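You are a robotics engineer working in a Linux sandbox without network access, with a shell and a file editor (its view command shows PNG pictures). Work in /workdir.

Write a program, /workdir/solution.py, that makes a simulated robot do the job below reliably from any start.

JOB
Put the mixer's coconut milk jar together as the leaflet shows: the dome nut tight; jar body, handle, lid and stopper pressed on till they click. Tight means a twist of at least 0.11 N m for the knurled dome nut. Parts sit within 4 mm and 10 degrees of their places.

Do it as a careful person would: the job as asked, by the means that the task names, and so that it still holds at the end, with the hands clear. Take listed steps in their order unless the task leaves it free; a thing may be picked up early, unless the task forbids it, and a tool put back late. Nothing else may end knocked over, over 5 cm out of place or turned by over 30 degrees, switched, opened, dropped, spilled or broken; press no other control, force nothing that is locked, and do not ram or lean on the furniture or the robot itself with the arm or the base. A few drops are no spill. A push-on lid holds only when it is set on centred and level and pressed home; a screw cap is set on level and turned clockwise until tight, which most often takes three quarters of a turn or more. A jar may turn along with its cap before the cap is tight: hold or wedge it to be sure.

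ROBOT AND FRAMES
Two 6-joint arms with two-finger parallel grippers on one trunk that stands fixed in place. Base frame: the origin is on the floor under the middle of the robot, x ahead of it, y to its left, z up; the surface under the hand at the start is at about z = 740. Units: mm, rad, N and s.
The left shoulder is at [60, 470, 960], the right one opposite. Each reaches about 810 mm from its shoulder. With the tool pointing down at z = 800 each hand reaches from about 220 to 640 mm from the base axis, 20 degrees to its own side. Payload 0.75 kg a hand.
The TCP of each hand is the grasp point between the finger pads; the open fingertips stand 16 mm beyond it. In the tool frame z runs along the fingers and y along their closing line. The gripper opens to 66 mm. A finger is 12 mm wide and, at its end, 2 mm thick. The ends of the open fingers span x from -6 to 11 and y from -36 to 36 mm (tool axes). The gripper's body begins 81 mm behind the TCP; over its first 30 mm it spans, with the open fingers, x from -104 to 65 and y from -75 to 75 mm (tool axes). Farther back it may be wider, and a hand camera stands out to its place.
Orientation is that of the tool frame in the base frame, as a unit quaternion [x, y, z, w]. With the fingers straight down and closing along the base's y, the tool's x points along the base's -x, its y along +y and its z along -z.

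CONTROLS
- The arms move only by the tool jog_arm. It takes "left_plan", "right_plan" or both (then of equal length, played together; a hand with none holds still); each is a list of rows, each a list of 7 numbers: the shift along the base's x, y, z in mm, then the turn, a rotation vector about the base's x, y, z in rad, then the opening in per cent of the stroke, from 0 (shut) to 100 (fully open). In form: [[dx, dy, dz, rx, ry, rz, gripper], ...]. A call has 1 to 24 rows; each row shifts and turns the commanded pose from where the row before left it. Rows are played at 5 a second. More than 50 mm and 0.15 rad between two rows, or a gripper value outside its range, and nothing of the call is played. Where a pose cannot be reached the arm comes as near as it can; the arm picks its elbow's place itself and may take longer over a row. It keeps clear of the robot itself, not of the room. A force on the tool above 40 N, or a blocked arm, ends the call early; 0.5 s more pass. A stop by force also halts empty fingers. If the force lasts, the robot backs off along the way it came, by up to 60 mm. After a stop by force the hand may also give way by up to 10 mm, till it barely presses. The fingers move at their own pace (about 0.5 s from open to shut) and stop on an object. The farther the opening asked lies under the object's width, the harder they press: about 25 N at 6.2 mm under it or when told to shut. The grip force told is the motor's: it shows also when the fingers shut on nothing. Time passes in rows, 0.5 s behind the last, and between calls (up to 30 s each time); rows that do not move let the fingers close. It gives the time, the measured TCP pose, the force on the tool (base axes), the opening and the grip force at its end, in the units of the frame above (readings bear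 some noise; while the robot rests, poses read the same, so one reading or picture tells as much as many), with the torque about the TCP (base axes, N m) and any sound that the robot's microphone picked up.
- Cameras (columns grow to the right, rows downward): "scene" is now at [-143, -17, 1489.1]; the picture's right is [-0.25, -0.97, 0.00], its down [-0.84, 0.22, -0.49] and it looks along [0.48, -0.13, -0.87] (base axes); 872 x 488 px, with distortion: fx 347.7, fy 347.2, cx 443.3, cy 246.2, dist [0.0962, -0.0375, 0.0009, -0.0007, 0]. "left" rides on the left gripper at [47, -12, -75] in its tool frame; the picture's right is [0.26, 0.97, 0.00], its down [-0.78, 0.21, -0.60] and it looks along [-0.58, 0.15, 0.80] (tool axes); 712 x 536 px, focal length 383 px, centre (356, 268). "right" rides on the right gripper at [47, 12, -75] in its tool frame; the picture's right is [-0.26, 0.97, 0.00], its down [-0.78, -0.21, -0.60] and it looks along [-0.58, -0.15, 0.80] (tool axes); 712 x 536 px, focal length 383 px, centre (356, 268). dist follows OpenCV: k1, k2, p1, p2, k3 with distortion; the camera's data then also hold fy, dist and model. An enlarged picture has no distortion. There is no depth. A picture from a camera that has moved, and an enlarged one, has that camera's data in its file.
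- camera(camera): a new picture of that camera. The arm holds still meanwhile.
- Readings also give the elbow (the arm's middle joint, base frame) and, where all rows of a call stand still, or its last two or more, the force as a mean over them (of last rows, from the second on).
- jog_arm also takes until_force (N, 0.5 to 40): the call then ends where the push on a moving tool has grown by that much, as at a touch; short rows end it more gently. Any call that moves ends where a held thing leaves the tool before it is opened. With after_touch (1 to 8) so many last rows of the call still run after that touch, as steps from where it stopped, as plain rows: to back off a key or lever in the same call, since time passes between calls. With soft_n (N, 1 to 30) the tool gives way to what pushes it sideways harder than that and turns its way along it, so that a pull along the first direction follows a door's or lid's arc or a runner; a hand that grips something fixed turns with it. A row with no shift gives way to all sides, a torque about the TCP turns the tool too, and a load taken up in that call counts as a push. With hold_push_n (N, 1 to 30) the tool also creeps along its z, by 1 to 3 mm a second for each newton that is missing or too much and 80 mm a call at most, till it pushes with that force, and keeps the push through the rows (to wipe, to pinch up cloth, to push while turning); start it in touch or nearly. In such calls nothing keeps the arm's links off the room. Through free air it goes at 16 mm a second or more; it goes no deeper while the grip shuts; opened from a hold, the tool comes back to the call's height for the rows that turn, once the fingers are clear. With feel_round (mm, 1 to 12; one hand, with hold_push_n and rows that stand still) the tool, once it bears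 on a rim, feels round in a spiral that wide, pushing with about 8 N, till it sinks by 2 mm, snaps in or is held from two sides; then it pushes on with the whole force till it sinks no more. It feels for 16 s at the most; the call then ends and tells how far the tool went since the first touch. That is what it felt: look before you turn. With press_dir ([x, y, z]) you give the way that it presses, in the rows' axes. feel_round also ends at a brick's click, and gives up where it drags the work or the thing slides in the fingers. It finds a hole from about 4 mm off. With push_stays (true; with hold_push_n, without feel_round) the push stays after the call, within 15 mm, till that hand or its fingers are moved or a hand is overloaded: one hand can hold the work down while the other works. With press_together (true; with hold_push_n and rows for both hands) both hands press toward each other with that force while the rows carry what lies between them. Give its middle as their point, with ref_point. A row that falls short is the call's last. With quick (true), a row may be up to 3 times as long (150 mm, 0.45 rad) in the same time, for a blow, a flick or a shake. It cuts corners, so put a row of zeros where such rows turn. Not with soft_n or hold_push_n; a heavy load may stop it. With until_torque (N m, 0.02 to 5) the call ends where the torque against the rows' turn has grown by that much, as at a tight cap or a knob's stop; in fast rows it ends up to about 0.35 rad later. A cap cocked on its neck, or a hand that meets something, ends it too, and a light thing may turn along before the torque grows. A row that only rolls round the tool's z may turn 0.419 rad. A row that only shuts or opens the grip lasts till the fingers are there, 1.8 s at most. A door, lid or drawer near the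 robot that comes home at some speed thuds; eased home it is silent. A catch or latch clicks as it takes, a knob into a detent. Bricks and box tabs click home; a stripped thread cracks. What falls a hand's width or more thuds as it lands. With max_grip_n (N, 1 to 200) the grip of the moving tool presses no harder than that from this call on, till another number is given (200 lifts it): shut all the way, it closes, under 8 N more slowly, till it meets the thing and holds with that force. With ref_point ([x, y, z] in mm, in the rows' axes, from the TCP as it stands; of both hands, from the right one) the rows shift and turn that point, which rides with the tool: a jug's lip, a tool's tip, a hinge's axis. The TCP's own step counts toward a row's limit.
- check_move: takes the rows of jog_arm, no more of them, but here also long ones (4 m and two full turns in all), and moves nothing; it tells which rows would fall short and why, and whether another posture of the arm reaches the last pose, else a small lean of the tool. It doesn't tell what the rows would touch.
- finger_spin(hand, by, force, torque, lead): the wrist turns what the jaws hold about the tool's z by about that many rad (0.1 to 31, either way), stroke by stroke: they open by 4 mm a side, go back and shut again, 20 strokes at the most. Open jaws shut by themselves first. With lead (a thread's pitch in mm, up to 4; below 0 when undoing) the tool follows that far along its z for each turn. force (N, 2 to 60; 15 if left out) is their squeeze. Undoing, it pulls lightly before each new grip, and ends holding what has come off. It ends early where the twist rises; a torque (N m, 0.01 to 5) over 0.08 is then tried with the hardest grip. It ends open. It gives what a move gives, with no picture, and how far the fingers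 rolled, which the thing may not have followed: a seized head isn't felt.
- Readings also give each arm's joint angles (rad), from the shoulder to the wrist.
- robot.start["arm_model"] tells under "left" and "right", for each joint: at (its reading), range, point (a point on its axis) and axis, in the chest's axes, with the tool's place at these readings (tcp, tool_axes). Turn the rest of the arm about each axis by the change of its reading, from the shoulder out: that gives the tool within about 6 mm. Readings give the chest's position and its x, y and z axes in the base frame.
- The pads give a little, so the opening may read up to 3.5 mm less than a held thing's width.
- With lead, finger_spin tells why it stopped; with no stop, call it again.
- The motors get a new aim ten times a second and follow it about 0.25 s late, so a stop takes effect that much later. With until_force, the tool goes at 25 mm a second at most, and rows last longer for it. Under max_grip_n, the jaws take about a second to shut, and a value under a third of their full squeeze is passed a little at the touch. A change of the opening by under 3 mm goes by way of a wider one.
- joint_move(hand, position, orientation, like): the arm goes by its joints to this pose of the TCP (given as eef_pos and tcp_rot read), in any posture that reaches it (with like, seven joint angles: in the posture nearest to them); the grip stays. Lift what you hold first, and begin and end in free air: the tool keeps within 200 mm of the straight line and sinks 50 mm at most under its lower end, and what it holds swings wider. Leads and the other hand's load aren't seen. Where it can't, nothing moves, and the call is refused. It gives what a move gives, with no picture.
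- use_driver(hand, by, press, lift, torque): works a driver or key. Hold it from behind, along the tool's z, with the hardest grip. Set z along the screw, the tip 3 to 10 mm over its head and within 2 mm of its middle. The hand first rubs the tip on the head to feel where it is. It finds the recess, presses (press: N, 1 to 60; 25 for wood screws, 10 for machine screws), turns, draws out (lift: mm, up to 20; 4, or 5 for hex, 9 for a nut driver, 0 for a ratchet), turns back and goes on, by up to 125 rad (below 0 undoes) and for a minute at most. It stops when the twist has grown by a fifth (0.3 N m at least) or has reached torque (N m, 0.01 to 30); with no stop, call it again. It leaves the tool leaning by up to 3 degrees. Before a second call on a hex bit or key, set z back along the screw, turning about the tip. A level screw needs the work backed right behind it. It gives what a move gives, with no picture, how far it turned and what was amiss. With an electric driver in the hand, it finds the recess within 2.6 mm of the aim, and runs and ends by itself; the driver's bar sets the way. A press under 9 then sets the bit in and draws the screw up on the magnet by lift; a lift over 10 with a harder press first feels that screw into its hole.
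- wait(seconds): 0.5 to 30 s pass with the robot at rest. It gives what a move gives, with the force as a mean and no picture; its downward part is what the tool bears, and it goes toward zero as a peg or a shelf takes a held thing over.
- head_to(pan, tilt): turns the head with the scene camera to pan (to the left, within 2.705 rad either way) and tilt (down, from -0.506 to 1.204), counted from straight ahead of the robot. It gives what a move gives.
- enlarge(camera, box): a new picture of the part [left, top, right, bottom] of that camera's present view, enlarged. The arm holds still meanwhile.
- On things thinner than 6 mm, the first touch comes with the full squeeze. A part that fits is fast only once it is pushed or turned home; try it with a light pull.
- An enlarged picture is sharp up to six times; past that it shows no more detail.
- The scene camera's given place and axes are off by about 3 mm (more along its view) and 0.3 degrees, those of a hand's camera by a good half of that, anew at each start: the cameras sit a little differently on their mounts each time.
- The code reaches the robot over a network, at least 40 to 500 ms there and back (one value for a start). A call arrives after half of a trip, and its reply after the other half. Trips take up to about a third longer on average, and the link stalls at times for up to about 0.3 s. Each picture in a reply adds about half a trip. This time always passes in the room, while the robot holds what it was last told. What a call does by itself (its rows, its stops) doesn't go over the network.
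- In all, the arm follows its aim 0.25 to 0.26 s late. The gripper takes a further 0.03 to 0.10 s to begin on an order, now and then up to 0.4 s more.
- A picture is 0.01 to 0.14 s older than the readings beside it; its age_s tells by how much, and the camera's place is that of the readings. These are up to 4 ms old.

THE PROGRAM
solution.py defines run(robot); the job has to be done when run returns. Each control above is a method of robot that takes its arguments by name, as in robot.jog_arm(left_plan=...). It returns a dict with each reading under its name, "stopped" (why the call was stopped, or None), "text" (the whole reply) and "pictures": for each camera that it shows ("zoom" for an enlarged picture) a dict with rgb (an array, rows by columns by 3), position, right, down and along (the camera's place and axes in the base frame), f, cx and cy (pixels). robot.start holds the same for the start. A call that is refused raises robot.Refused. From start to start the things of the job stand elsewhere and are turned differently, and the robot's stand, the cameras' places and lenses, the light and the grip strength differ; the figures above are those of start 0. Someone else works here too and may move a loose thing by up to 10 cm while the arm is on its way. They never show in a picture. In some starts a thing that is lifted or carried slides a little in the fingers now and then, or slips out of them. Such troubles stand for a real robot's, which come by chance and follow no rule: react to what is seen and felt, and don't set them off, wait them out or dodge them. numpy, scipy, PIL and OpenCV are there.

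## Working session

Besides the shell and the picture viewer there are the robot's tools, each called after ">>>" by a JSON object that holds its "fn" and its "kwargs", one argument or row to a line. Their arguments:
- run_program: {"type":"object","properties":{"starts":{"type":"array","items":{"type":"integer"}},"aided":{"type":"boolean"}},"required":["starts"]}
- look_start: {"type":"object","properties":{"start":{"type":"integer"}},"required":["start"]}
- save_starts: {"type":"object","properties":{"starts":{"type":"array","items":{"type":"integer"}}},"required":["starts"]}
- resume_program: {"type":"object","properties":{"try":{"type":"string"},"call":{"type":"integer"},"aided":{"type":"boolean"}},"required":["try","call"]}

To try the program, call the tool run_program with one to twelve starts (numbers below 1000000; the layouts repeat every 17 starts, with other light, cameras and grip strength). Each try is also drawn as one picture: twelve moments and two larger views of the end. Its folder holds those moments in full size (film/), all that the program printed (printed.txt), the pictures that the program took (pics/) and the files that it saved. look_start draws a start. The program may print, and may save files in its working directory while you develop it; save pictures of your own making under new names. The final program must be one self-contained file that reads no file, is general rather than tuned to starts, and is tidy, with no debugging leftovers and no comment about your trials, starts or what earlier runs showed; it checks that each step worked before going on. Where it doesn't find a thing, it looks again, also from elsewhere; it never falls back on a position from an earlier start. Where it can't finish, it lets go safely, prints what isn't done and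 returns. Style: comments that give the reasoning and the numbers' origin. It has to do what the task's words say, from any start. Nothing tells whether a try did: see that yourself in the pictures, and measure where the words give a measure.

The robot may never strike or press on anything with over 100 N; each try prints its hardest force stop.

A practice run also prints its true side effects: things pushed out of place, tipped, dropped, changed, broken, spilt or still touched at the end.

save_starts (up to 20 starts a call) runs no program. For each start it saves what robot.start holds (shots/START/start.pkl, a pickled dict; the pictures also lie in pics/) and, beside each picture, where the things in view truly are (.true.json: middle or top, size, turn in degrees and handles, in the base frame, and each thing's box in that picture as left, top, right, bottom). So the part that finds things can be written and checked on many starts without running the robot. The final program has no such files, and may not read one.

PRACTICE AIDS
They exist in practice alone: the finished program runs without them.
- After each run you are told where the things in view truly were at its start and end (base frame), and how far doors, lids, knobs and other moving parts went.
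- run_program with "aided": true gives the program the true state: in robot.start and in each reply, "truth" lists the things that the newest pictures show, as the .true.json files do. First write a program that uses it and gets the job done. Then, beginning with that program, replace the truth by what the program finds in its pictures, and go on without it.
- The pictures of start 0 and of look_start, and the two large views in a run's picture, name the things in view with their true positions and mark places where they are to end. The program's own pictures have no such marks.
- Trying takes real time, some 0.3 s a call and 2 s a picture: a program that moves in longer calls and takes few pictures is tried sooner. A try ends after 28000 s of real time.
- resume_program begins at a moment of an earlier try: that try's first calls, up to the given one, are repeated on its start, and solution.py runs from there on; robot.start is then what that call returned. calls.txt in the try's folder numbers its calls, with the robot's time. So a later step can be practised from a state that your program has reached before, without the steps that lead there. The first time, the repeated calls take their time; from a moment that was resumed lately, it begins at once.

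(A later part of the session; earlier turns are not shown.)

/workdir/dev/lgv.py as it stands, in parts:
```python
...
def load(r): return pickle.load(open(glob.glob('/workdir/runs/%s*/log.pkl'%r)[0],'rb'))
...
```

```bash
cd /workdir/dev; cat s10_geom.py s30_kin.py; cat off.py b1.py; sed -n 1,200p ../runs/042_start20/log.txt | cut -c1-260 | head -60
```

```text
import cv2
import numpy as np
from scipy.linalg import block_diag
from scipy.spatial import ConvexHull, cKDTree
from scipy.spatial.transform import Rotation


class Setback(Exception):
    """A step did not go as planned."""


# ---------------------------------------------------------------------------
# Poses are 4 x 4 matrices; lengths are in mm, angles in rad.
# ---------------------------------------------------------------------------
DEG = np.pi / 180
EX, EY, EZ = np.eye(3)
TABLE_Z = 740.0


def unit(v):
    v = np.asarray(v, float)
    return v / np.maximum(np.linalg.norm(v, axis=-1, keepdims=True), 1e-12)


def norm(v):
    return float(np.linalg.norm(v))


def rot(rotvec):
    return cv2.Rodrigues(np.asarray(rotvec, float).reshape(3, 1))[0]


def turns(axis, angles):
    """Rotation matrices about one unit axis, by any number of angles."""
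    K, angles = np.cross(np.eye(3), axis), np.asarray(angles)[..., None, None]
    return np.eye(3) + np.sin(angles) * K + (1 - np.cos(angles)) * K @ K


def rotvec(R):
    return Rotation.from_matrix(R[:3, :3]).as_rotvec()


def pose(p=(0, 0, 0), R=None):
    T = np.eye(4)
    T[:3, 3] = p
    if R is not None:
        T[:3, :3] = R
    return T


def inv(T):
    return pose(-T[:3, :3].T @ T[:3, 3], T[:3, :3].T)


def apply(T, points):
    return np.asarray(points, float) @ T[:3, :3].T + T[:3, 3]


def moved(T, step):
    """T shifted by step[:3] and turned about its own origin by step[3:] (outer axes)."""
    return pose(T[:3, 3] + step[:3], rot(step[3:]) @ T[:3, :3])


def shifted(T, shift):
    return pose(T[:3, 3] + shift, T[:3, :3])


def backed(tool, distance):
    return shifted(tool, -distance * tool[:3, 2])


def step_between(A, B):
    """The step for which moved(A, step) is B."""
    return np.r_[B[:3, 3] - A[:3, 3], rotvec(B[:3, :3] @ A[:3, :3].T)]


def turn_between(a, b):
    """The shortest rotation that takes direction a to direction b."""
    a, b = unit(a), unit(b)
    axis = np.cross(a, b)
    if norm(axis) < 1e-9:
        axis = np.cross(a, EX if abs(a[0]) < 0.9 else EY)
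    return rot(unit(axis) * angle_between(a, b))


def angle_between(a, b):
    return float(np.arccos(np.clip(unit(a) @ unit(b), -1, 1)))


def yaw_of(T):
    return float(np.arctan2(T[1, 0], T[0, 0]))


def wrap(angle, period=2 * np.pi):
    return (angle + period / 2) % period - period / 2


def heading(angle):
    return np.array([np.cos(angle), np.sin(angle), 0.0])


def spread(mm, degrees):
    """A pose covariance from standard deviations; either may be one number or three."""
    return np.diag(np.r_[np.ones(3) * mm, np.ones(3) * degrees * DEG] ** 2)


def lever(offset):
    """Turns a step of one point of a body into the step of the point at offset from it."""
    A = np.eye(6)
    A[:3, 3:] = np.cross(np.eye(3), offset).T
    return A


# ---------------------------------------------------------------------------
# Arm kinematics. Link lengths are those that reproduce the TCP readings from
# the joint readings; the left arm mirrors the right one in joints 1, 4 and 6.
# ---------------------------------------------------------------------------
SIDE = {"right": 1, "left": -1}
UPPER_ARM, ELBOW_SET, FOREARM, HAND = 300.0, 59.55, 300.0, 199.8
JOINT_LOW = np.array([-3.054, -1.815, 0.035, -3.054, -1.832, -3.054])
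JOINT_HIGH = np.array([3.054, 1.221, 3.106, 3.054, 2.199, 3.054])


def shoulder(side):
    return np.array([60.0, -470.0 * side, 960.0])


def chain(side, q):
    """The tool's pose, and each joint's axis and a point on it."""
    R, p, axes, points = np.eye(3), shoulder(side), [], []
    links = ((0, 0, 0), (ELBOW_SET, 0, UPPER_ARM), (0, 0, FOREARM), (0, 0, 0), (0, 0, 0), (0, 0, HAND))
    for angle, axis, link in zip(q, (side * EZ, EY, EY, side * EZ, EY, side * EZ), links):
        axes.append(R @ axis)
        points.append(p)
        R = R @ rot(axis * angle)
        p = p + R @ link
    return pose(p, R), np.array(axes), np.array(points)


def forward(side, q):
    return chain(side, q)[0]


def jacobian(side, q, point=None):
    """Shift (of the TCP, or of a point that rides with it) and turn for each joint's turn."""
    T, axes, points = chain(side, q)
    return np.vstack([np.cross(axes, (T[:3, 3] if point is None else point) - points).T, axes.T])


def inverse(side, T):
    """Joint angles for one tool pose or many, elbow up and wrist bent down; nan beyond the arm's length."""
    x, y, z = np.moveaxis(T[..., :3, 3] - HAND * T[..., :3, 2] - shoulder(side), -1, 0)
    upper, set_angle = np.hypot(UPPER_ARM, ELBOW_SET), np.arctan2(ELBOW_SET, UPPER_ARM)
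    with np.errstate(invalid="ignore"):
        bend = np.arccos((x * x + y * y + z * z - upper ** 2 - FOREARM ** 2) / (2 * upper * FOREARM))
    lean = np.arctan2(np.hypot(x, y), z) - np.arctan2(FOREARM * np.sin(bend), upper + FOREARM * np.cos(bend))
    waist = np.arctan2(y, x)
    R = turns(EY, -lean - bend) @ turns(EZ, -waist) @ T[..., :3, :3]
    return np.stack([side * waist, lean - set_angle, bend + set_angle, side * np.arctan2(R[..., 1, 2], R[..., 0, 2]),
                     np.arccos(np.clip(R[..., 2, 2], -1, 1)), side * np.arctan2(R[..., 2, 1], -R[..., 2, 0])], axis=-1)


def awkwardness(q):
    """How ill a posture suits fine work; inf if it leaves no room to correct a few degrees in any joint."""
    with np.errstate(invalid="ignore"):
        possible = np.all((q > [-2.4, -1.2, 0.6, -1.9, 0.35, -2.85]) & (q < [2.4, 1.12, 2.7, 1.9, 2.08, 2.85]), axis=-1)
    stretch, straight_wrist = np.maximum(1.0 - q[..., 2], 0) / 0.3, np.maximum(0.8 - q[..., 4], 0) / 0.4
    return np.where(possible, stretch ** 2 + straight_wrist ** 2 + 0.02 * q[..., 5] ** 2, np.inf)


def raised(side, q, rise):
    """The posture with the hand so much higher, and drawn in towards the shoulder where the arm is too short."""
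    T = shifted(forward(side, q), EZ * rise)
    wrist = T[:3, 3] - HAND * T[:3, 2] - shoulder(side)
    reach = np.sqrt(max(590.0 ** 2 - wrist[2] ** 2, 200.0 ** 2))
    high = inverse(side, shifted(T, -unit(wrist * [1, 1, 0]) * max(norm(wrist[:2]) - reach, 0)))
    return q if rise <= 0 else np.clip(high, JOINT_LOW + 0.05, JOINT_HIGH - 0.05)


def facing(side, q, target):
    """The posture with the wrist where it is and the fingers pointing at a target, which the camera then sees."""
    T = forward(side, q)
    wrist = T[:3, 3] - HAND * T[:3, 2]
    R = turn_between(T[:3, 2] - 0.03 * T[:3, 0], target - wrist) @ T[:3, :3]
    aimed = inverse(side, pose(wrist + HAND * R[:, 2], R))
    aimed[5] = q[5] + wrap(aimed[5] - q[5])
    return np.clip(aimed, JOINT_LOW + 0.05, JOINT_HIGH - 0.05)
# offline loader
import sys
for f in ['s10_geom','s20_solids','s30_kin','s40_vision','s42_parts','s45_scene','s50_arm','s55_link','s60_plan','dbg']: exec(open(f'/workdir/dev/{f}.py').read())
NAMES={'jar foot':'foot','jar body':'body','filter sleeve':'sleeve','milk jar lid':'lid','white stopper':'stopper','red gasket':'gasket','knurled dome nut':'nut','jar handle':'handle','beater parts board':'small board','jar parts board':'large board','black seal bush':'bush','brass spacer':'spacer','four-armed beater':'four-armed beater','two-armed beater':'two-armed beater','jar leaflet':'leaflet'}
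def truth_of(s):
    T={}
    for c in ['left','right','scene']:
        for t in json.load(open(f'/workdir/shots/{s%17}/pics/000_{c}.true.json'))['things']:
            if t['name'] in NAMES: T[NAMES[t['name']]]=t
    return T
def mosaic_of(s,cam=None):
    d=glob.glob(f'/workdir/runs/0[01]*_start{s}/mosaic.png')[0]; m=pickle.load(open(d[:-3]+'pkl','rb')); m['rgb']=cv2.imread(d)[:,:,::-1].copy()
    cam=cam or Thing('cam',[]); cam.pose=m['pose']; return Picture(m,cam)
import glob
for f in sorted(glob.glob('/workdir/dev/s[0-9][0-9]_*.py')): exec(open(f).read())
exec(open('/workdir/dev/dbg.py').read())
R='/workdir/runs/040_start31/pics/'
rows=[]
for names,guess in ((('179_left','180_zoom'),None),(('185_right','186_zoom'),None)):
    P=[load_pic(R+names[0]+'.png')]; P.append(load_pic(R+names[1]+'.png',P[0].camera))
    b=Part('body'); Rz=rot(EZ*162*DEG); b.pose=pose(np.array([492,14,804.5])-Rz@b.middle,Rz)
    sh,_=best_shift(P[0],[b],[b],60); swivel(P[0].camera,P[0],sh)
    for i in range(2): s,_=fit(P,[b],[b],{b:(b.pose,spread(10,5))},(20,12,7,4,3))
    print(s)
    for z,r0 in ((105,57),(0,43)):
        rr=r0+np.arange(-7,7,0.1); ph=np.arange(0,360,0.3)*DEG
        X=np.stack([rr[:,None]*np.cos(ph),rr[:,None]*np.sin(ph),np.full((len(rr),len(ph)),z)],-1)
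        px=P[1].pixel_of(apply(b.pose,X)).astype(np.float32)
        im=cv2.remap(P[1].rgb[:,:,::-1],px[...,0],px[...,1],cv2.INTER_CUBIC); im=np.clip(255*(im/255.)**0.6,0,255).astype(np.uint8)
        for k in range(0,140,10):
            im[k,::25]=(0,0,255); cv2.putText(im,'%d'%round(rr[k]),(0,k+4),0,.33,(0,255,255))
        rows.append(im)
    rows.append(cv2.resize(draw(P[1],[b],[b]),(1200,903))[150:750])
cv2.imwrite('/tmp/m.png',np.hstack([np.vstack(rows[:3]),np.vstack(rows[3:])]))
SURVEY L1 #12 foot [ 425. -128.  779.] y90 t0; bush [ 409. -261.  763.] y-95 t0; four-a [ 398. -391.  763.] y-96 t0; spacer [ 474. -266.  763.] y-95 t0; two-ar [ 478. -398.  763.] y-96 t0; nut [ 549. -453.  762.] y0 t0; gasket [ 645. -439.  756.] y4 t10; sleev
  L2 #14 r 3.1mm 4.8d | foot 0.81/248 0.5mm 1.5d  
 INSPECT L3 #17 6s foot [ 425. -128.  779.] y91 t0 -> [ 425. -128.  779.] y13 t0 ['0.75 t0', '0.75 t0', '0.76 t0']  TRUE r foot [423, -125, 779] y1.0 t0
 PLAN foot 10.5s cost 7.0 [('r', 225, 0, 0, [301.0, -75.0], [0.0, 0.0, 1.0])]
  L4 #20 r 1.4mm 0.5d | foot 0.59/586 1.3mm 1.1d  
  L5 #22 r 0.7mm 0.1d | foot 0.51/310 0.6mm 0.3d  
  L6 #24 r 0.5mm 0.1d | foot 0.52/234 0.5mm 2.6d  
  L7 #32 r 0.0mm 0.0d | foot 0.59/484 1.6mm 1.5d  
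 TOOK w7.2 q [ 0.84  0.63  1.49  0.04  1.04 -0.35] inhand [ 0.5  0.8 -0.7 -0.2 -0.3  0.9] [ 422. -130.  800.] y10 t0  TRUE r foot [420, -125, 801] y1.0 t1
  L8 #35 r 0.4mm 0.2d | foot 0.56/472 0.4mm 0.6d  
  L9 #42 r 1.3mm 0.2d | foot 0.77/238 0.3mm 0.6d  
 INSPECT L10 #45 2s foot [301. -75. 779.] y-1 t0 -> [301. -75. 779.] y32 t0 ['0.73 t1', '0.73 t1', '0.66 t1']  TRUE r foot [297, -70, 779] y-10.0 t0
===== bush #45 t80
[cp bush call 45]
 PLAN bush 4.8s cost 8.7 [('r', 507, 0, 0, [301.0, -75.0], [0.0, 0.0, 1.0])]
  L11 #48 r 3.2mm 0.2d | bush 0.66/323 0.5mm 0.3d  
  L12 #50 r 0.6mm 0.1d | bush 0.88/80 0.6mm 0.0d  
  L13 #54 r 0.2mm 0.1d | bush 0.89/102 0.1mm 0.0d  
  L14 #60 r 0.1mm 0.1d | bush 0.66/430 1.0mm 0.7d  
 TOOK w23.1 q [0.53 0.47 1.83 0.04 0.84 0.15] inhand [-0.2 -0.2 -1.5 -0.  -0.3  0. ] [ 414. -258.  791.] y-95 t1  TRUE l bush [412, -255, 791] y-96.0 t1
 INSERT q [ 1.01  0.54  1.53  0.04  1.1  -0.02]
[cp in_bush call 61]
  L15 #63 r 0.7mm 0.1d | foot 0.56/265 1.2mm 0.4d | bush 0.63/366 0.2mm 0.4d off [-0.6 -0.2 55.8] rot [-0.2  0.7  0. ]  TRUE r foot [297, -70, 779] y-10.0 t0 | l bush [296, -71, 836] y-58.0 t1
  L16 #66 r 0.3mm 0.1d | foot 0.53/261 0.5mm 0.3d | bush 0.63/359 0.0mm 0.2d off [ 1.  -1.8 49.2] rot [-0.1  0.1 -0. ]  TRUE r foot [297, -70, 779] y-10.0 t0 | l bush [297, -73, 829] y-59.0 t1
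  L17 #70 r 0.0mm 0.0d | foot 0.58/252 0.4mm 0.9d | bush 0.63/359 0.0mm 0.1d off [ 0.6  0.4 48.7] rot [ 0.5  0.1 -0. ]  TRUE r foot [297, -70, 779] y-10.0 t0 | l bush [297, -71, 829] y-59.0 t0
  L18 #76 r 0.0mm 0.1d | foot 0.56/258 0.2mm 0.1d | bush 0.62/359 0.0mm 0.0d off [-0.8 -0.2 48.8] rot [0.4 0.6 0. ]  TRUE r foot [297, -70, 779] y-10.0 t0 | l bush [295, -72, 829] y-58.0 t0
  L19 #79 r 0.2mm 0.1d | foot 0.57/279 0.1mm 0.8d | bush 0.58/347 0.1mm 0.3d off [ 1.1 -0.8 37.4] rot [-0.2  0.4  0. ]  TRUE r foot [297, -70, 779] y-10.0 t0 | l bush [297, -72, 817] y-58.0 t1
  L20 #85 r 0.2mm 0.0d | foot 0.55/277 0.3mm 0.6d | bush 0.57/349 0.0mm 0.1d off [-0.3  0.6 37.3] rot [0.2 0.7 0. ]  TRUE r foot [297, -70, 779] y-10.0 t0 | l bush [296, -71, 818] y-58.0 t1
  L21 #91 r 0.0mm 0.0d | foot 0.58/266 0.1mm 1.6d | bush 0.61/358 0.0mm 0.1d off [ 0.7  0.8 37.6] rot [0.2 0.5 0. ]  TRUE r foot [297, -70, 779] y-10.0 t0 | l bush [297, -71, 818] y-58.0 t0
  L22 #94 r 0.1mm 0.1d | foot 0.56/340 0.2mm 1.6d | bush 0.62/323 0.1mm 0.2d off [ 1.   0.2 26.9] rot [0.2 0.3 0. ]  TRUE r foot [297, -70, 779] y-10.0 t0 | l bush [297, -71, 807] y-58.0 t0
  L23 #102 r 0.2mm 0.3d | foot 0.52/649 0.9mm 1.0d | bush 0.69/235 2.6mm 1.1d off [ 0.8  0.5 -2.5] rot [ 0.7 -0.6 -0. ]  TRUE r foot [297, -70, 779] y-10.0 t0 | l bush [297, -71, 778] y-41.0 t0
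 DONE ((np.float64(0.6901011956126886), np.float64(235.1499999999996)), array([ 0.85,  0.54, -2.45]), 0.9201559326659605)  TRUE r foot [297, -70, 779] y-10.0 t0 | l bush [297, -71, 778] y-41.0 t0
===== four-armed beater #102 t131
[cp four call 102]
 PLAN four-armed beater 0.4s cost 7.2 [('r', 12, 0, 0, [300.0, -75.0], [0.0, 0.0, 1.0])]
  L24 #105 r 1.2mm 0.4d | four-a 0.71/261 1.4mm 0.1d  
  L25 #107 r 0.2mm 0.1d | four-a 0.78/79 0.3mm 0.0d  
  L26 #110 r 0.1mm 0.0d | four-a 0.71/84 0.1mm 0.0d  
  L27 #115 r 0.5mm 0.2d | four-a 0.65/270 0.9mm 0.9d  
 TOOK w25.1 q [ 0.22  0.33  2.09  0.05  0.75 -0.41] inhand [-0.   0.  -1.1 -0.4 -0.8 -0.3] [ 398. -389.  788.] y-96 t1  TRUE beater [395, -386, 789] y-96.0 t1
 INSERT q [ 1.02  0.54  1.52  0.03  1.12 -0.3 ]
[cp in_four call 116]
  L28 #118 r 1.0mm 0.3d | foot 0.57/331 0.5mm 4.3d | four-a 0.81/268 0.1mm 0.5d off [ 0.2  0.  49.1] rot [-0.6 -0.4  4.2]  TRUE r foot [297, -70, 779] y-10.0 t0 | beater [297, -71, 837] y-56.0 t1
  L29 #121 r 0.5mm 0.1d | foot 0.54/327 0.5mm 2.5d | four-a 0.81/261 0.3mm 0.2d off [-1.1 -0.1 40. ] rot [ 0.3 -0.3  2.5]  TRUE r foot [297, -70, 779] y-10.0 t0 | beater [296, -72, 827] y-61.0 t1
  L30 #125 r 0.2mm 0.0d | foot 0.59/323 0.2mm 4.3d | four-a 0.82/261 0.0mm 0.2d off [-0.   0.8 38.8] rot [ 0.4 -0.6  4.1]  TRUE r foot [297, -70, 779] y-10.0 t0 | beater [297, -70, 827] y-63.0 t1
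  L31 #129 r 0.1mm 0.0d | foot 0.59/327 0.3mm 0.0d | four-a 0.82/259 0.0mm 0.1d off [-0.5  0.1 39.3] rot [ 0.  -0.5 -0.1]  TRUE r foot [297, -70, 779] y-10.0 t0 | beater [296, -71, 827] y-67.0 t1
  L32 #132 r 0.1mm 0.1d | foot 0.59/323 0.2mm 4.8d | four-a 0.76/242 0.1mm 0.4d off [-0.3 -0.4 29.2] rot [ 0.5 -0.1  5.1]  TRUE r foot [297, -70, 779] y-10.0 t0 | beater [297, -72, 817] y-67.0 t1
  L33 #135 r 0.2mm 0.0d | foot 0.59/329 0.7mm 2.8d | four-a 0.72/229 0.1mm 0.2d off [ 1.   1.4 20.9] rot [ 0.4 -0.1  2.8]  TRUE r foot [297, -71, 779] y-10.0 t0 | beater [298, -70, 809] y-72.0 t1
  L34 #143 r 1.9mm 0.3d | foot 0.59/719 3.4mm 3.3d | four-a 0.17/183 1.4mm 3.5d off [-0.2 -0.5 -1.3] rot [-0.  -0.3  3.5]  TRUE r foot [299, -67, 779] y-10.0 t0 | beater [300, -67, 808] y-75.0 t2
SETBACK #143 the four-armed beater is not in its seat @ ['fit_part', 'confirm']
SURVEY L35 #152 foot [302. -72. 779.] y12 t0; four-a [317. -74. 785.] y-74 t0; spacer [ 475. -268.  763.] y-95 t0; two-ar [ 479. -399.  763.] y-96 t0; nut [ 550. -454.  761.] y1 t1; gasket [ 651. -443.  756.] y3 t10; sleeve [630. 236. 798.] y-34 t4; body [614.
===== four-armed beater #152 t175
  L36 #154 r 0.8mm 0.2d | foot 0.63/252 1.6mm 1.1d | four-a 0.09/39 0.5mm 0.2d off [13.8 -0.2 -0.8] rot [ 0.1 -0.2  5.3]  TRUE r foot [299, -67, 779] y-10.0 t0 | beater [300, -67, 808] y-75.0 t2
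 INSPECT L37 #157 3s four-armed beater [317. -74. 786.] y-74 t0 -> NONE ['0.34 t2', '0.18 t0', '0.15 t1', '0.17 t0']  TRUE beater [300, -67, 808] y-75.0 t2
SETBACK #157 the four-armed beater is not where it was @ ['fit_part', 'fetch', 'inspect']
SURVEY L38 #166 foot [302. -72. 779.] y10 t0; four-a NONE; spacer [ 475. -268.  763.] y-95 t0; two-ar [ 479. -399.  763.] y-96 t0; nut [ 551. -454.  761.] y1 t1; gasket [ 651. -443.  756.] y3 t10; sleeve [630. 236. 798.] y-40 t4; body [614.  75. 801.] y140 t3;
===== four-armed beater #166 t198
  L39 #168 r 1.6mm 0.3d |   
 INSPECT L40 #169 5s four-armed beater NONE -> [736. 468. 744.] y61 t0 ['0.48 t0', '0.38 t0', '0.42 t0', '0.10 t0']  TRUE beater [300, -67, 808] y-75.0 t2
  L41 #172 l 2.4mm 0.7d | four-a 0.07/53 0.3mm 0.2d  
```

```bash
cd /workdir/dev; ls ../runs/042_start20/pics | head -30; cat s20_solids.py | sed -n 1,170p
```

```text
000_left.json
000_left.png
000_right.json
000_right.png
000_scene.json
000_scene.png
004_scene.json
004_scene.png
008_zoom.json
008_zoom.png
009_zoom.json
009_zoom.png
010_zoom.json
010_zoom.png
011_zoom.json
011_zoom.png
012_zoom.json
012_zoom.png
013_zoom.json
013_zoom.png
016_right.json
016_right.png
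017_right.json
017_right.png
018_zoom.json
018_zoom.png
019_zoom.json
019_zoom.png
022_right.json
022_right.png
# ---------------------------------------------------------------------------
# Solids. Every part is modelled from two kinds: turned ones and convex ones.
# Each can tell where a ray meets it and which edges a camera would see.
# ---------------------------------------------------------------------------
GREEN, WOOD, BLUE, RED, WHITE, BLACK, BRASS, BROWN, STEEL, FINGER = range(10)


class Lathe:
    """A solid of revolution about z from its (radius, height) outline, taken anticlockwise."""

    def __init__(self, material, outline, at=(0, 0)):
        self.material = material
        self.at = np.array([at[0], at[1], 0.0])
        self.a = np.array(outline, float)
        self.b = np.roll(self.a, -1, axis=0)
        along = unit(self.b - self.a)
        self.normal = np.c_[along[:, 1], -along[:, 0]]
        bend = np.sum(self.normal * np.roll(self.normal, 1, axis=0), axis=1)
        self.crease = (self.a[:, 0] > 0) & (bend < 0.999)
        self.sharp = bend < 0.8
        low, high = self.a[:, 1].min(), self.a[:, 1].max()
        self.centre = self.at + [0, 0, (low + high) / 2]
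        self.radius = float(np.hypot(self.a[:, 0].max(), (high - low) / 2))

    def hit(self, eye, rays):
        """Distance along each unit ray to the surface; inf where it misses."""
        o = eye - self.at
        dx, dy, dz = (rays[:, k, None] for k in range(3))
        (r0, z0), (r1, z1) = self.a.T, self.b.T
        flat = np.abs(z1 - z0) < 1e-6
        slope = (r1 - r0) / np.where(flat, 1, z1 - z0)
        base = r0 + slope * (o[2] - z0)
        qa = dx * dx + dy * dy - (slope * dz) ** 2
        qb = o[0] * dx + o[1] * dy - base * slope * dz
        qc = o[0] ** 2 + o[1] ** 2 - base ** 2
        with np.errstate(all="ignore"):
            root = np.sqrt(qb * qb - qa * qc)
            best = np.full(qa.shape, np.inf)
            for t in ((-qb - root) / qa, (-qb + root) / qa):
                z = o[2] + t * dz
                best = np.where(~flat & (t > 0) & ((z - z0) * (z - z1) <= 0), np.minimum(best, t), best)
            t = (z0 - o[2]) / dz
            r = np.hypot(o[0] + t * dx, o[1] + t * dy)
            best = np.where(flat & (t > 0) & ((r - r0) * (r - r1) <= 0), t, best)
        return best.min(axis=1)

    def edges(self, eye, spacing):
        """Points and tangents of the outline and the sharp creases as seen from the eye."""
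        o = eye - self.at
        reach, bearing = np.hypot(o[0], o[1]) + 1e-9, np.arctan2(o[1], o[0])
        points, tangents = [], []
        for k in np.flatnonzero(self.crease):
            r, z = self.a[k]
            phi = np.linspace(0, 2 * np.pi, int(np.clip(2 * np.pi * r / spacing, 12, 120)), endpoint=False)
            facing = [n[0] * (reach * np.cos(phi - bearing) - r) + n[1] * (o[2] - z) > 0
                      for n in (self.normal[k - 1], self.normal[k])]
            phi = phi[(facing[0] != facing[1]) | (facing[0] & self.sharp[k])]
            points.append(np.c_[r * np.cos(phi), r * np.sin(phi), np.full(len(phi), z)])
            tangents.append(np.c_[-np.sin(phi), np.cos(phi), np.zeros(len(phi))])
        for a, b, n in zip(self.a, self.b, self.normal):
            count = min(int(norm(b - a) / spacing), 40)
            if n[0] < 0.1 or count == 0:
                continue
            cosine = (a[0] - n[1] * (o[2] - a[1]) / n[0]) / reach
            if abs(cosine) < 1:
                for phi in bearing + np.arccos(cosine) * np.array([1, -1]):
                    ends = np.outer([a[0], b[0]], heading(phi)) + np.outer([a[1], b[1]], EZ)
                    points.append(ends[0] + np.outer((np.arange(count) + 0.5) / count, ends[1] - ends[0]))
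                    tangents.append(np.tile(unit(ends[1] - ends[0]), (count, 1)))
        return np.vstack(points) + self.at, np.vstack(tangents), None

    def surface(self, spacing):
        """Points on the surface, each with its normal scaled by the area it stands for."""
        points, normals = [], []
        for a, b, n in zip(self.a, self.b, self.normal):
            count = int(norm(b - a) / spacing) + 1
            for r, z in a + np.outer(np.arange(count) / count, b - a):
                phi = np.linspace(0, 2 * np.pi, int(2 * np.pi * r / spacing) + 1, endpoint=False)
                area = 2 * np.pi * (r + (b[0] - a[0]) / count / 2) * norm(b - a) / count / len(phi)
                points.append(np.c_[r * np.cos(phi), r * np.sin(phi), np.full(len(phi), z)])
                normals.append(area * np.c_[n[0] * np.cos(phi), n[0] * np.sin(phi), np.full(len(phi), n[1])])
        return np.vstack(points) + self.at, np.vstack(normals)


class Hull:
    """The convex hull of some points, grown by a rounding radius."""

    def __init__(self, material, corners, rounding=0.0):
        self.material, self.rounding = material, rounding
        self.corners = np.array(corners, float)
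        hull = ConvexHull(self.corners)
        self.planes = hull.equations[np.unique(hull.equations.round(5), axis=0, return_index=True)[1]]
        ends, normals = [], []
        for face, (simplex, neighbours) in enumerate(zip(hull.simplices, hull.neighbors)):
            for k, other in enumerate(neighbours):
                pair = hull.equations[[face, other], :3]
                if other > face and pair[0] @ pair[1] < 0.9999:
                    ends.append(self.corners[np.sort(np.delete(simplex, k))])
                    normals.append(pair)
        self.ends, self.normals = np.array(ends), np.array(normals)
        self.centre = self.corners.mean(axis=0)
        self.radius = float(np.linalg.norm(self.corners - self.centre, axis=1).max() + rounding)
        # For rays, a bevel along each edge stands in for the rounding.
        bevels = unit(self.normals.sum(axis=1))
        bevels = np.c_[bevels, -np.sum(bevels * self.ends[:, 0], axis=1)]
        self.bounds = np.vstack([self.planes, bevels]) if rounding > 1.6 else self.planes

    def hit(self, eye, rays):
        height = self.bounds[:, :3] @ eye + self.bounds[:, 3] - self.rounding
        rate = rays @ self.bounds[:, :3].T
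        t = -height / np.where(np.abs(rate) < 1e-12, 1e-12, rate)
        enter = np.where(rate < 0, t, -np.inf).max(axis=1)
        leave = np.where(rate >= 0, t, np.inf).min(axis=1)
        return np.where((enter < leave) & (enter > 0), enter, np.inf)

    def edges(self, eye, spacing):
        """Points, tangents and outward directions (zero at a crease) of the visible edges."""
        facing = np.einsum("ekj,ej->ek", self.normals, eye - self.ends[:, 0]) > self.rounding
        outline = facing[:, 0] != facing[:, 1]
        square = np.sum(self.normals[:, 0] * self.normals[:, 1], axis=1) < 0.5
        crease = facing.all(axis=1) & square & (self.rounding < 1.0)
        points, tangents, outward = [np.zeros((0, 3))], [np.zeros((0, 3))], [np.zeros((0, 3))]
        for k in np.flatnonzero(outline | crease):
            a, b = self.ends[k]
            count = min(int(norm(b - a) / spacing + 0.7), 60)
            if count:
                out = unit(self.normals[k].sum(axis=0))
                if outline[k]:
                    side = unit(np.cross(b - a, a - eye))
                    out = side * np.sign(side @ out)
                points.append(a + self.rounding * out + np.outer((np.arange(count) + 0.5) / count, b - a))
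                tangents.append(np.tile(unit(b - a), (count, 1)))
                outward.append(np.tile(out * outline[k], (count, 1)))
        return np.vstack(points), np.vstack(tangents), np.vstack(outward)

    def surface(self, spacing):
        """As for a turned solid; each face is taken to be a rectangle."""
        points, normals = [], []
        for plane in self.planes:
            face = self.corners[np.abs(self.corners @ plane[:3] + plane[3]) < 1e-3]
            sides = sorted(face - face[0], key=norm)[1:3]
            sizes = [norm(side) + self.rounding for side in sides]
            u, v = np.meshgrid(*[np.linspace(0, 1, int(size / spacing + 1.7)) for size in sizes])
            points.append(face[0] + self.rounding * plane[:3] + np.outer(u, sides[0]) + np.outer(v, sides[1]))
            normals.append(np.tile(plane[:3] * sizes[0] * sizes[1] / u.size, (u.size, 1)))
        return np.vstack(points), np.vstack(normals)


def box(material, xs, ys, zs, rounding=0.0, yaw=0.0):
    spans = [(low + rounding, high - rounding) for low, high in (xs, ys, zs)]
    corners = np.array([[x, y, z] for x in spans[0] for y in spans[1] for z in spans[2]])
    return Hull(material, corners @ rot(EZ * yaw).T, rounding)


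def wire(material, a, b, radius):
    """A level rod from a to b."""
    side = np.cross(unit(np.subtract(b, a)), EZ)
    return Hull(material, [end + 0.01 * (i * side + j * EZ) for end in (a, b) for i in (-1, 1) for j in (-1, 1)], radius)


def ring(material, inner, outer, low, high, at=(0, 0)):
    return Lathe(material, [(inner, low), (outer, low), (outer, high), (inner, high)], at)
```

View /workdir/runs/042_start20/look010.jpg

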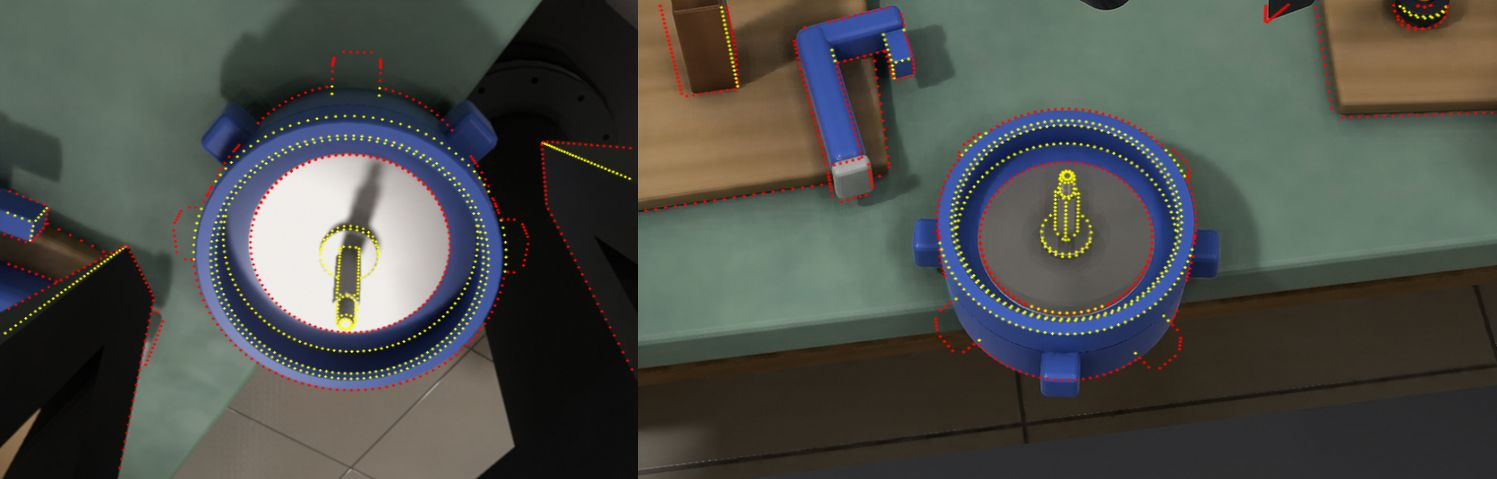

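```bash
cd /workdir/dev; python3 - <<'E'
import pickle,collections,glob
for r in ('042_start31','042_start17'):
    L=pickle.load(open(f'/workdir/runs/{r}/log.pkl','rb'))
    print(r,collections.Counter((n,tuple(r_['pictures'])) for n,k,r_ in L))
E
head -30 ../runs/042_start20/calls.txt | cut -c1-150; ls -la --time-style=full-iso ../runs/042_start31/ | head -20; for r in 17 18 19 20 24 31; do ls -l --time-style=full-iso ../runs/042_start$r/look001.jpg ../runs/042_start$r/log.pkl | awk '{print $7,$9}'; tail -1 ../runs/042_start$r/log.txt; done
```

```text
042_start31 Counter({('jog_arm', ()): 243, ('enlarge', ('zoom',)): 138, ('camera', ('right',)): 82, ('camera', ('left',)): 28, ('joint_move', ()): 4, ('start', ('scene', 'right', 'left')): 1, ('head_to', ()): 1, ('camera', ('scene',)): 1})
042_start17 Counter({('jog_arm', ()): 295, ('enlarge', ('zoom',)): 150, ('camera', ('right',)): 94, ('camera', ('left',)): 32, ('joint_move', ()): 5, ('start', ('scene', 'right', 'left')): 1, ('head_to', ()): 1, ('camera', ('scene',)): 1})
1 1.1 s joint_move
2 1.8 s joint_move
3 3.2 s head_to
4 3.2 s camera
5 6.3 s jog_arm
6 9.8 s jog_arm
7 9.9 s enlarge
8 10.0 s enlarge
9 10.1 s enlarge
10 10.2 s enlarge
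11 10.3 s enlarge
12 10.4 s enlarge
13 44.1 s jog_arm
14 44.1 s camera
15 45.3 s camera
16 45.4 s enlarge
17 45.5 s enlarge
18 57.5 s jog_arm
19 57.6 s camera
20 57.7 s enlarge
21 59.9 s jog_arm
22 60.0 s camera
23 61.5 s jog_arm
24 61.6 s camera
25 62.7 s jog_arm
26 63.4 s jog_arm
27 64.2 s jog_arm
28 64.9 s jog_arm
29 66.2 s jog_arm
30 67.2 s jog_arm
total 38676
drwxr-xr-x  4 agent agent    4096 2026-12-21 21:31:25.712040352 +0000 .
drwxr-xr-x 65 agent agent    4096 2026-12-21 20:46:55.536040352 +0000 ..
-rw-r--r--  1 agent agent    9678 1970-01-01 00:00:00.000000000 +0000 calls.txt
-rw-r--r--  1 agent agent 2464720 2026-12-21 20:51:42.228040352 +0000 cp_bush.pkl
-rw-r--r--  1 agent agent 2464890 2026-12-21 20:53:13.668040352 +0000 cp_four.pkl
-rw-r--r--  1 agent agent 2465293 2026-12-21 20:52:18.888040352 +0000 cp_in_bush.pkl
-rw-r--r--  1 agent agent 2465426 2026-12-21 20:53:43.612040352 +0000 cp_in_four.pkl
-rw-r--r--  1 agent agent 2466023 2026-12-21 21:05:51.836040352 +0000 cp_in_nut.pkl
-rw-r--r--  1 agent agent 2465442 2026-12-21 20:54:51.480040352 +0000 cp_in_spac.pkl
-rw-r--r--  1 agent agent 2465456 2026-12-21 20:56:33.632040352 +0000 cp_in_two-.pkl
-rw-r--r--  1 agent agent 2464930 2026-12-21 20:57:43.456203818 +0000 cp_nut.pkl
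-rw-r--r--  1 agent agent 2464905 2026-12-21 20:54:21.492040352 +0000 cp_spac.pkl
-rw-r--r--  1 agent agent 2464916 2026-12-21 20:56:00.428040352 +0000 cp_two-.pkl
drwxr-xr-x  2 agent agent    4096 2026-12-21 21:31:25.556040352 +0000 film
-rw-r--r--  1 agent agent 1236563 1970-01-01 00:00:00.000000000 +0000 film.png
-rw-r--r--  1 agent agent 1919499 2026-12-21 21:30:11.192040352 +0000 log.pkl
-rw-r--r--  1 agent agent   20525 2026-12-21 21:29:02.588040352 +0000 log.txt
-rw-r--r--  1 agent agent  456134 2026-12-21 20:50:05.328040352 +0000 look001.jpg
-rw-r--r--  1 agent agent   42181 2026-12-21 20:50:39.366428438 +0000 look002.jpg
21:33:39.716040352 ../runs/042_start17/log.pkl
20:48:19.184040352 ../runs/042_start17/look001.jpg
 PLAN nut 49.5s cost 7.0 [('r', 717, 2, 0, [295.0, -75.0], [0.0, 0.0, 1.0])]
21:30:37.812040352 ../runs/042_start18/log.pkl
20:48:17.384040352 ../runs/042_start18/look001.jpg
  #529 STOP stopped in row 18 (right hand): the force on the tool passed its limit at 40 N (the readings are from after the stop); the commanded pose is now the measured one
21:17:58.880040352 ../runs/042_start19/log.pkl
20:48:45.692040352 ../runs/042_start19/look001.jpg
  #742 heard: thud, thud, thud []
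20:58:03.548040352 ../runs/042_start20/log.pkl
20:48:34.896040352 ../runs/042_start20/look001.jpg
END t317 calls 227 cpu 164 mem 432 catches []
20:59:39.708040352 ../runs/042_start24/log.pkl
20:48:21.568040352 ../runs/042_start24/look001.jpg
END t364 calls 288 cpu 177 mem 416 catches []
21:30:11.192040352 ../runs/042_start31/log.pkl
20:50:05.328040352 ../runs/042_start31/look001.jpg
 PLAN nut 67.1s cost 7.0 [('r', 612, 2, 0, [370.0, -135.0], [0.0, 0.0, 1.0])]
```

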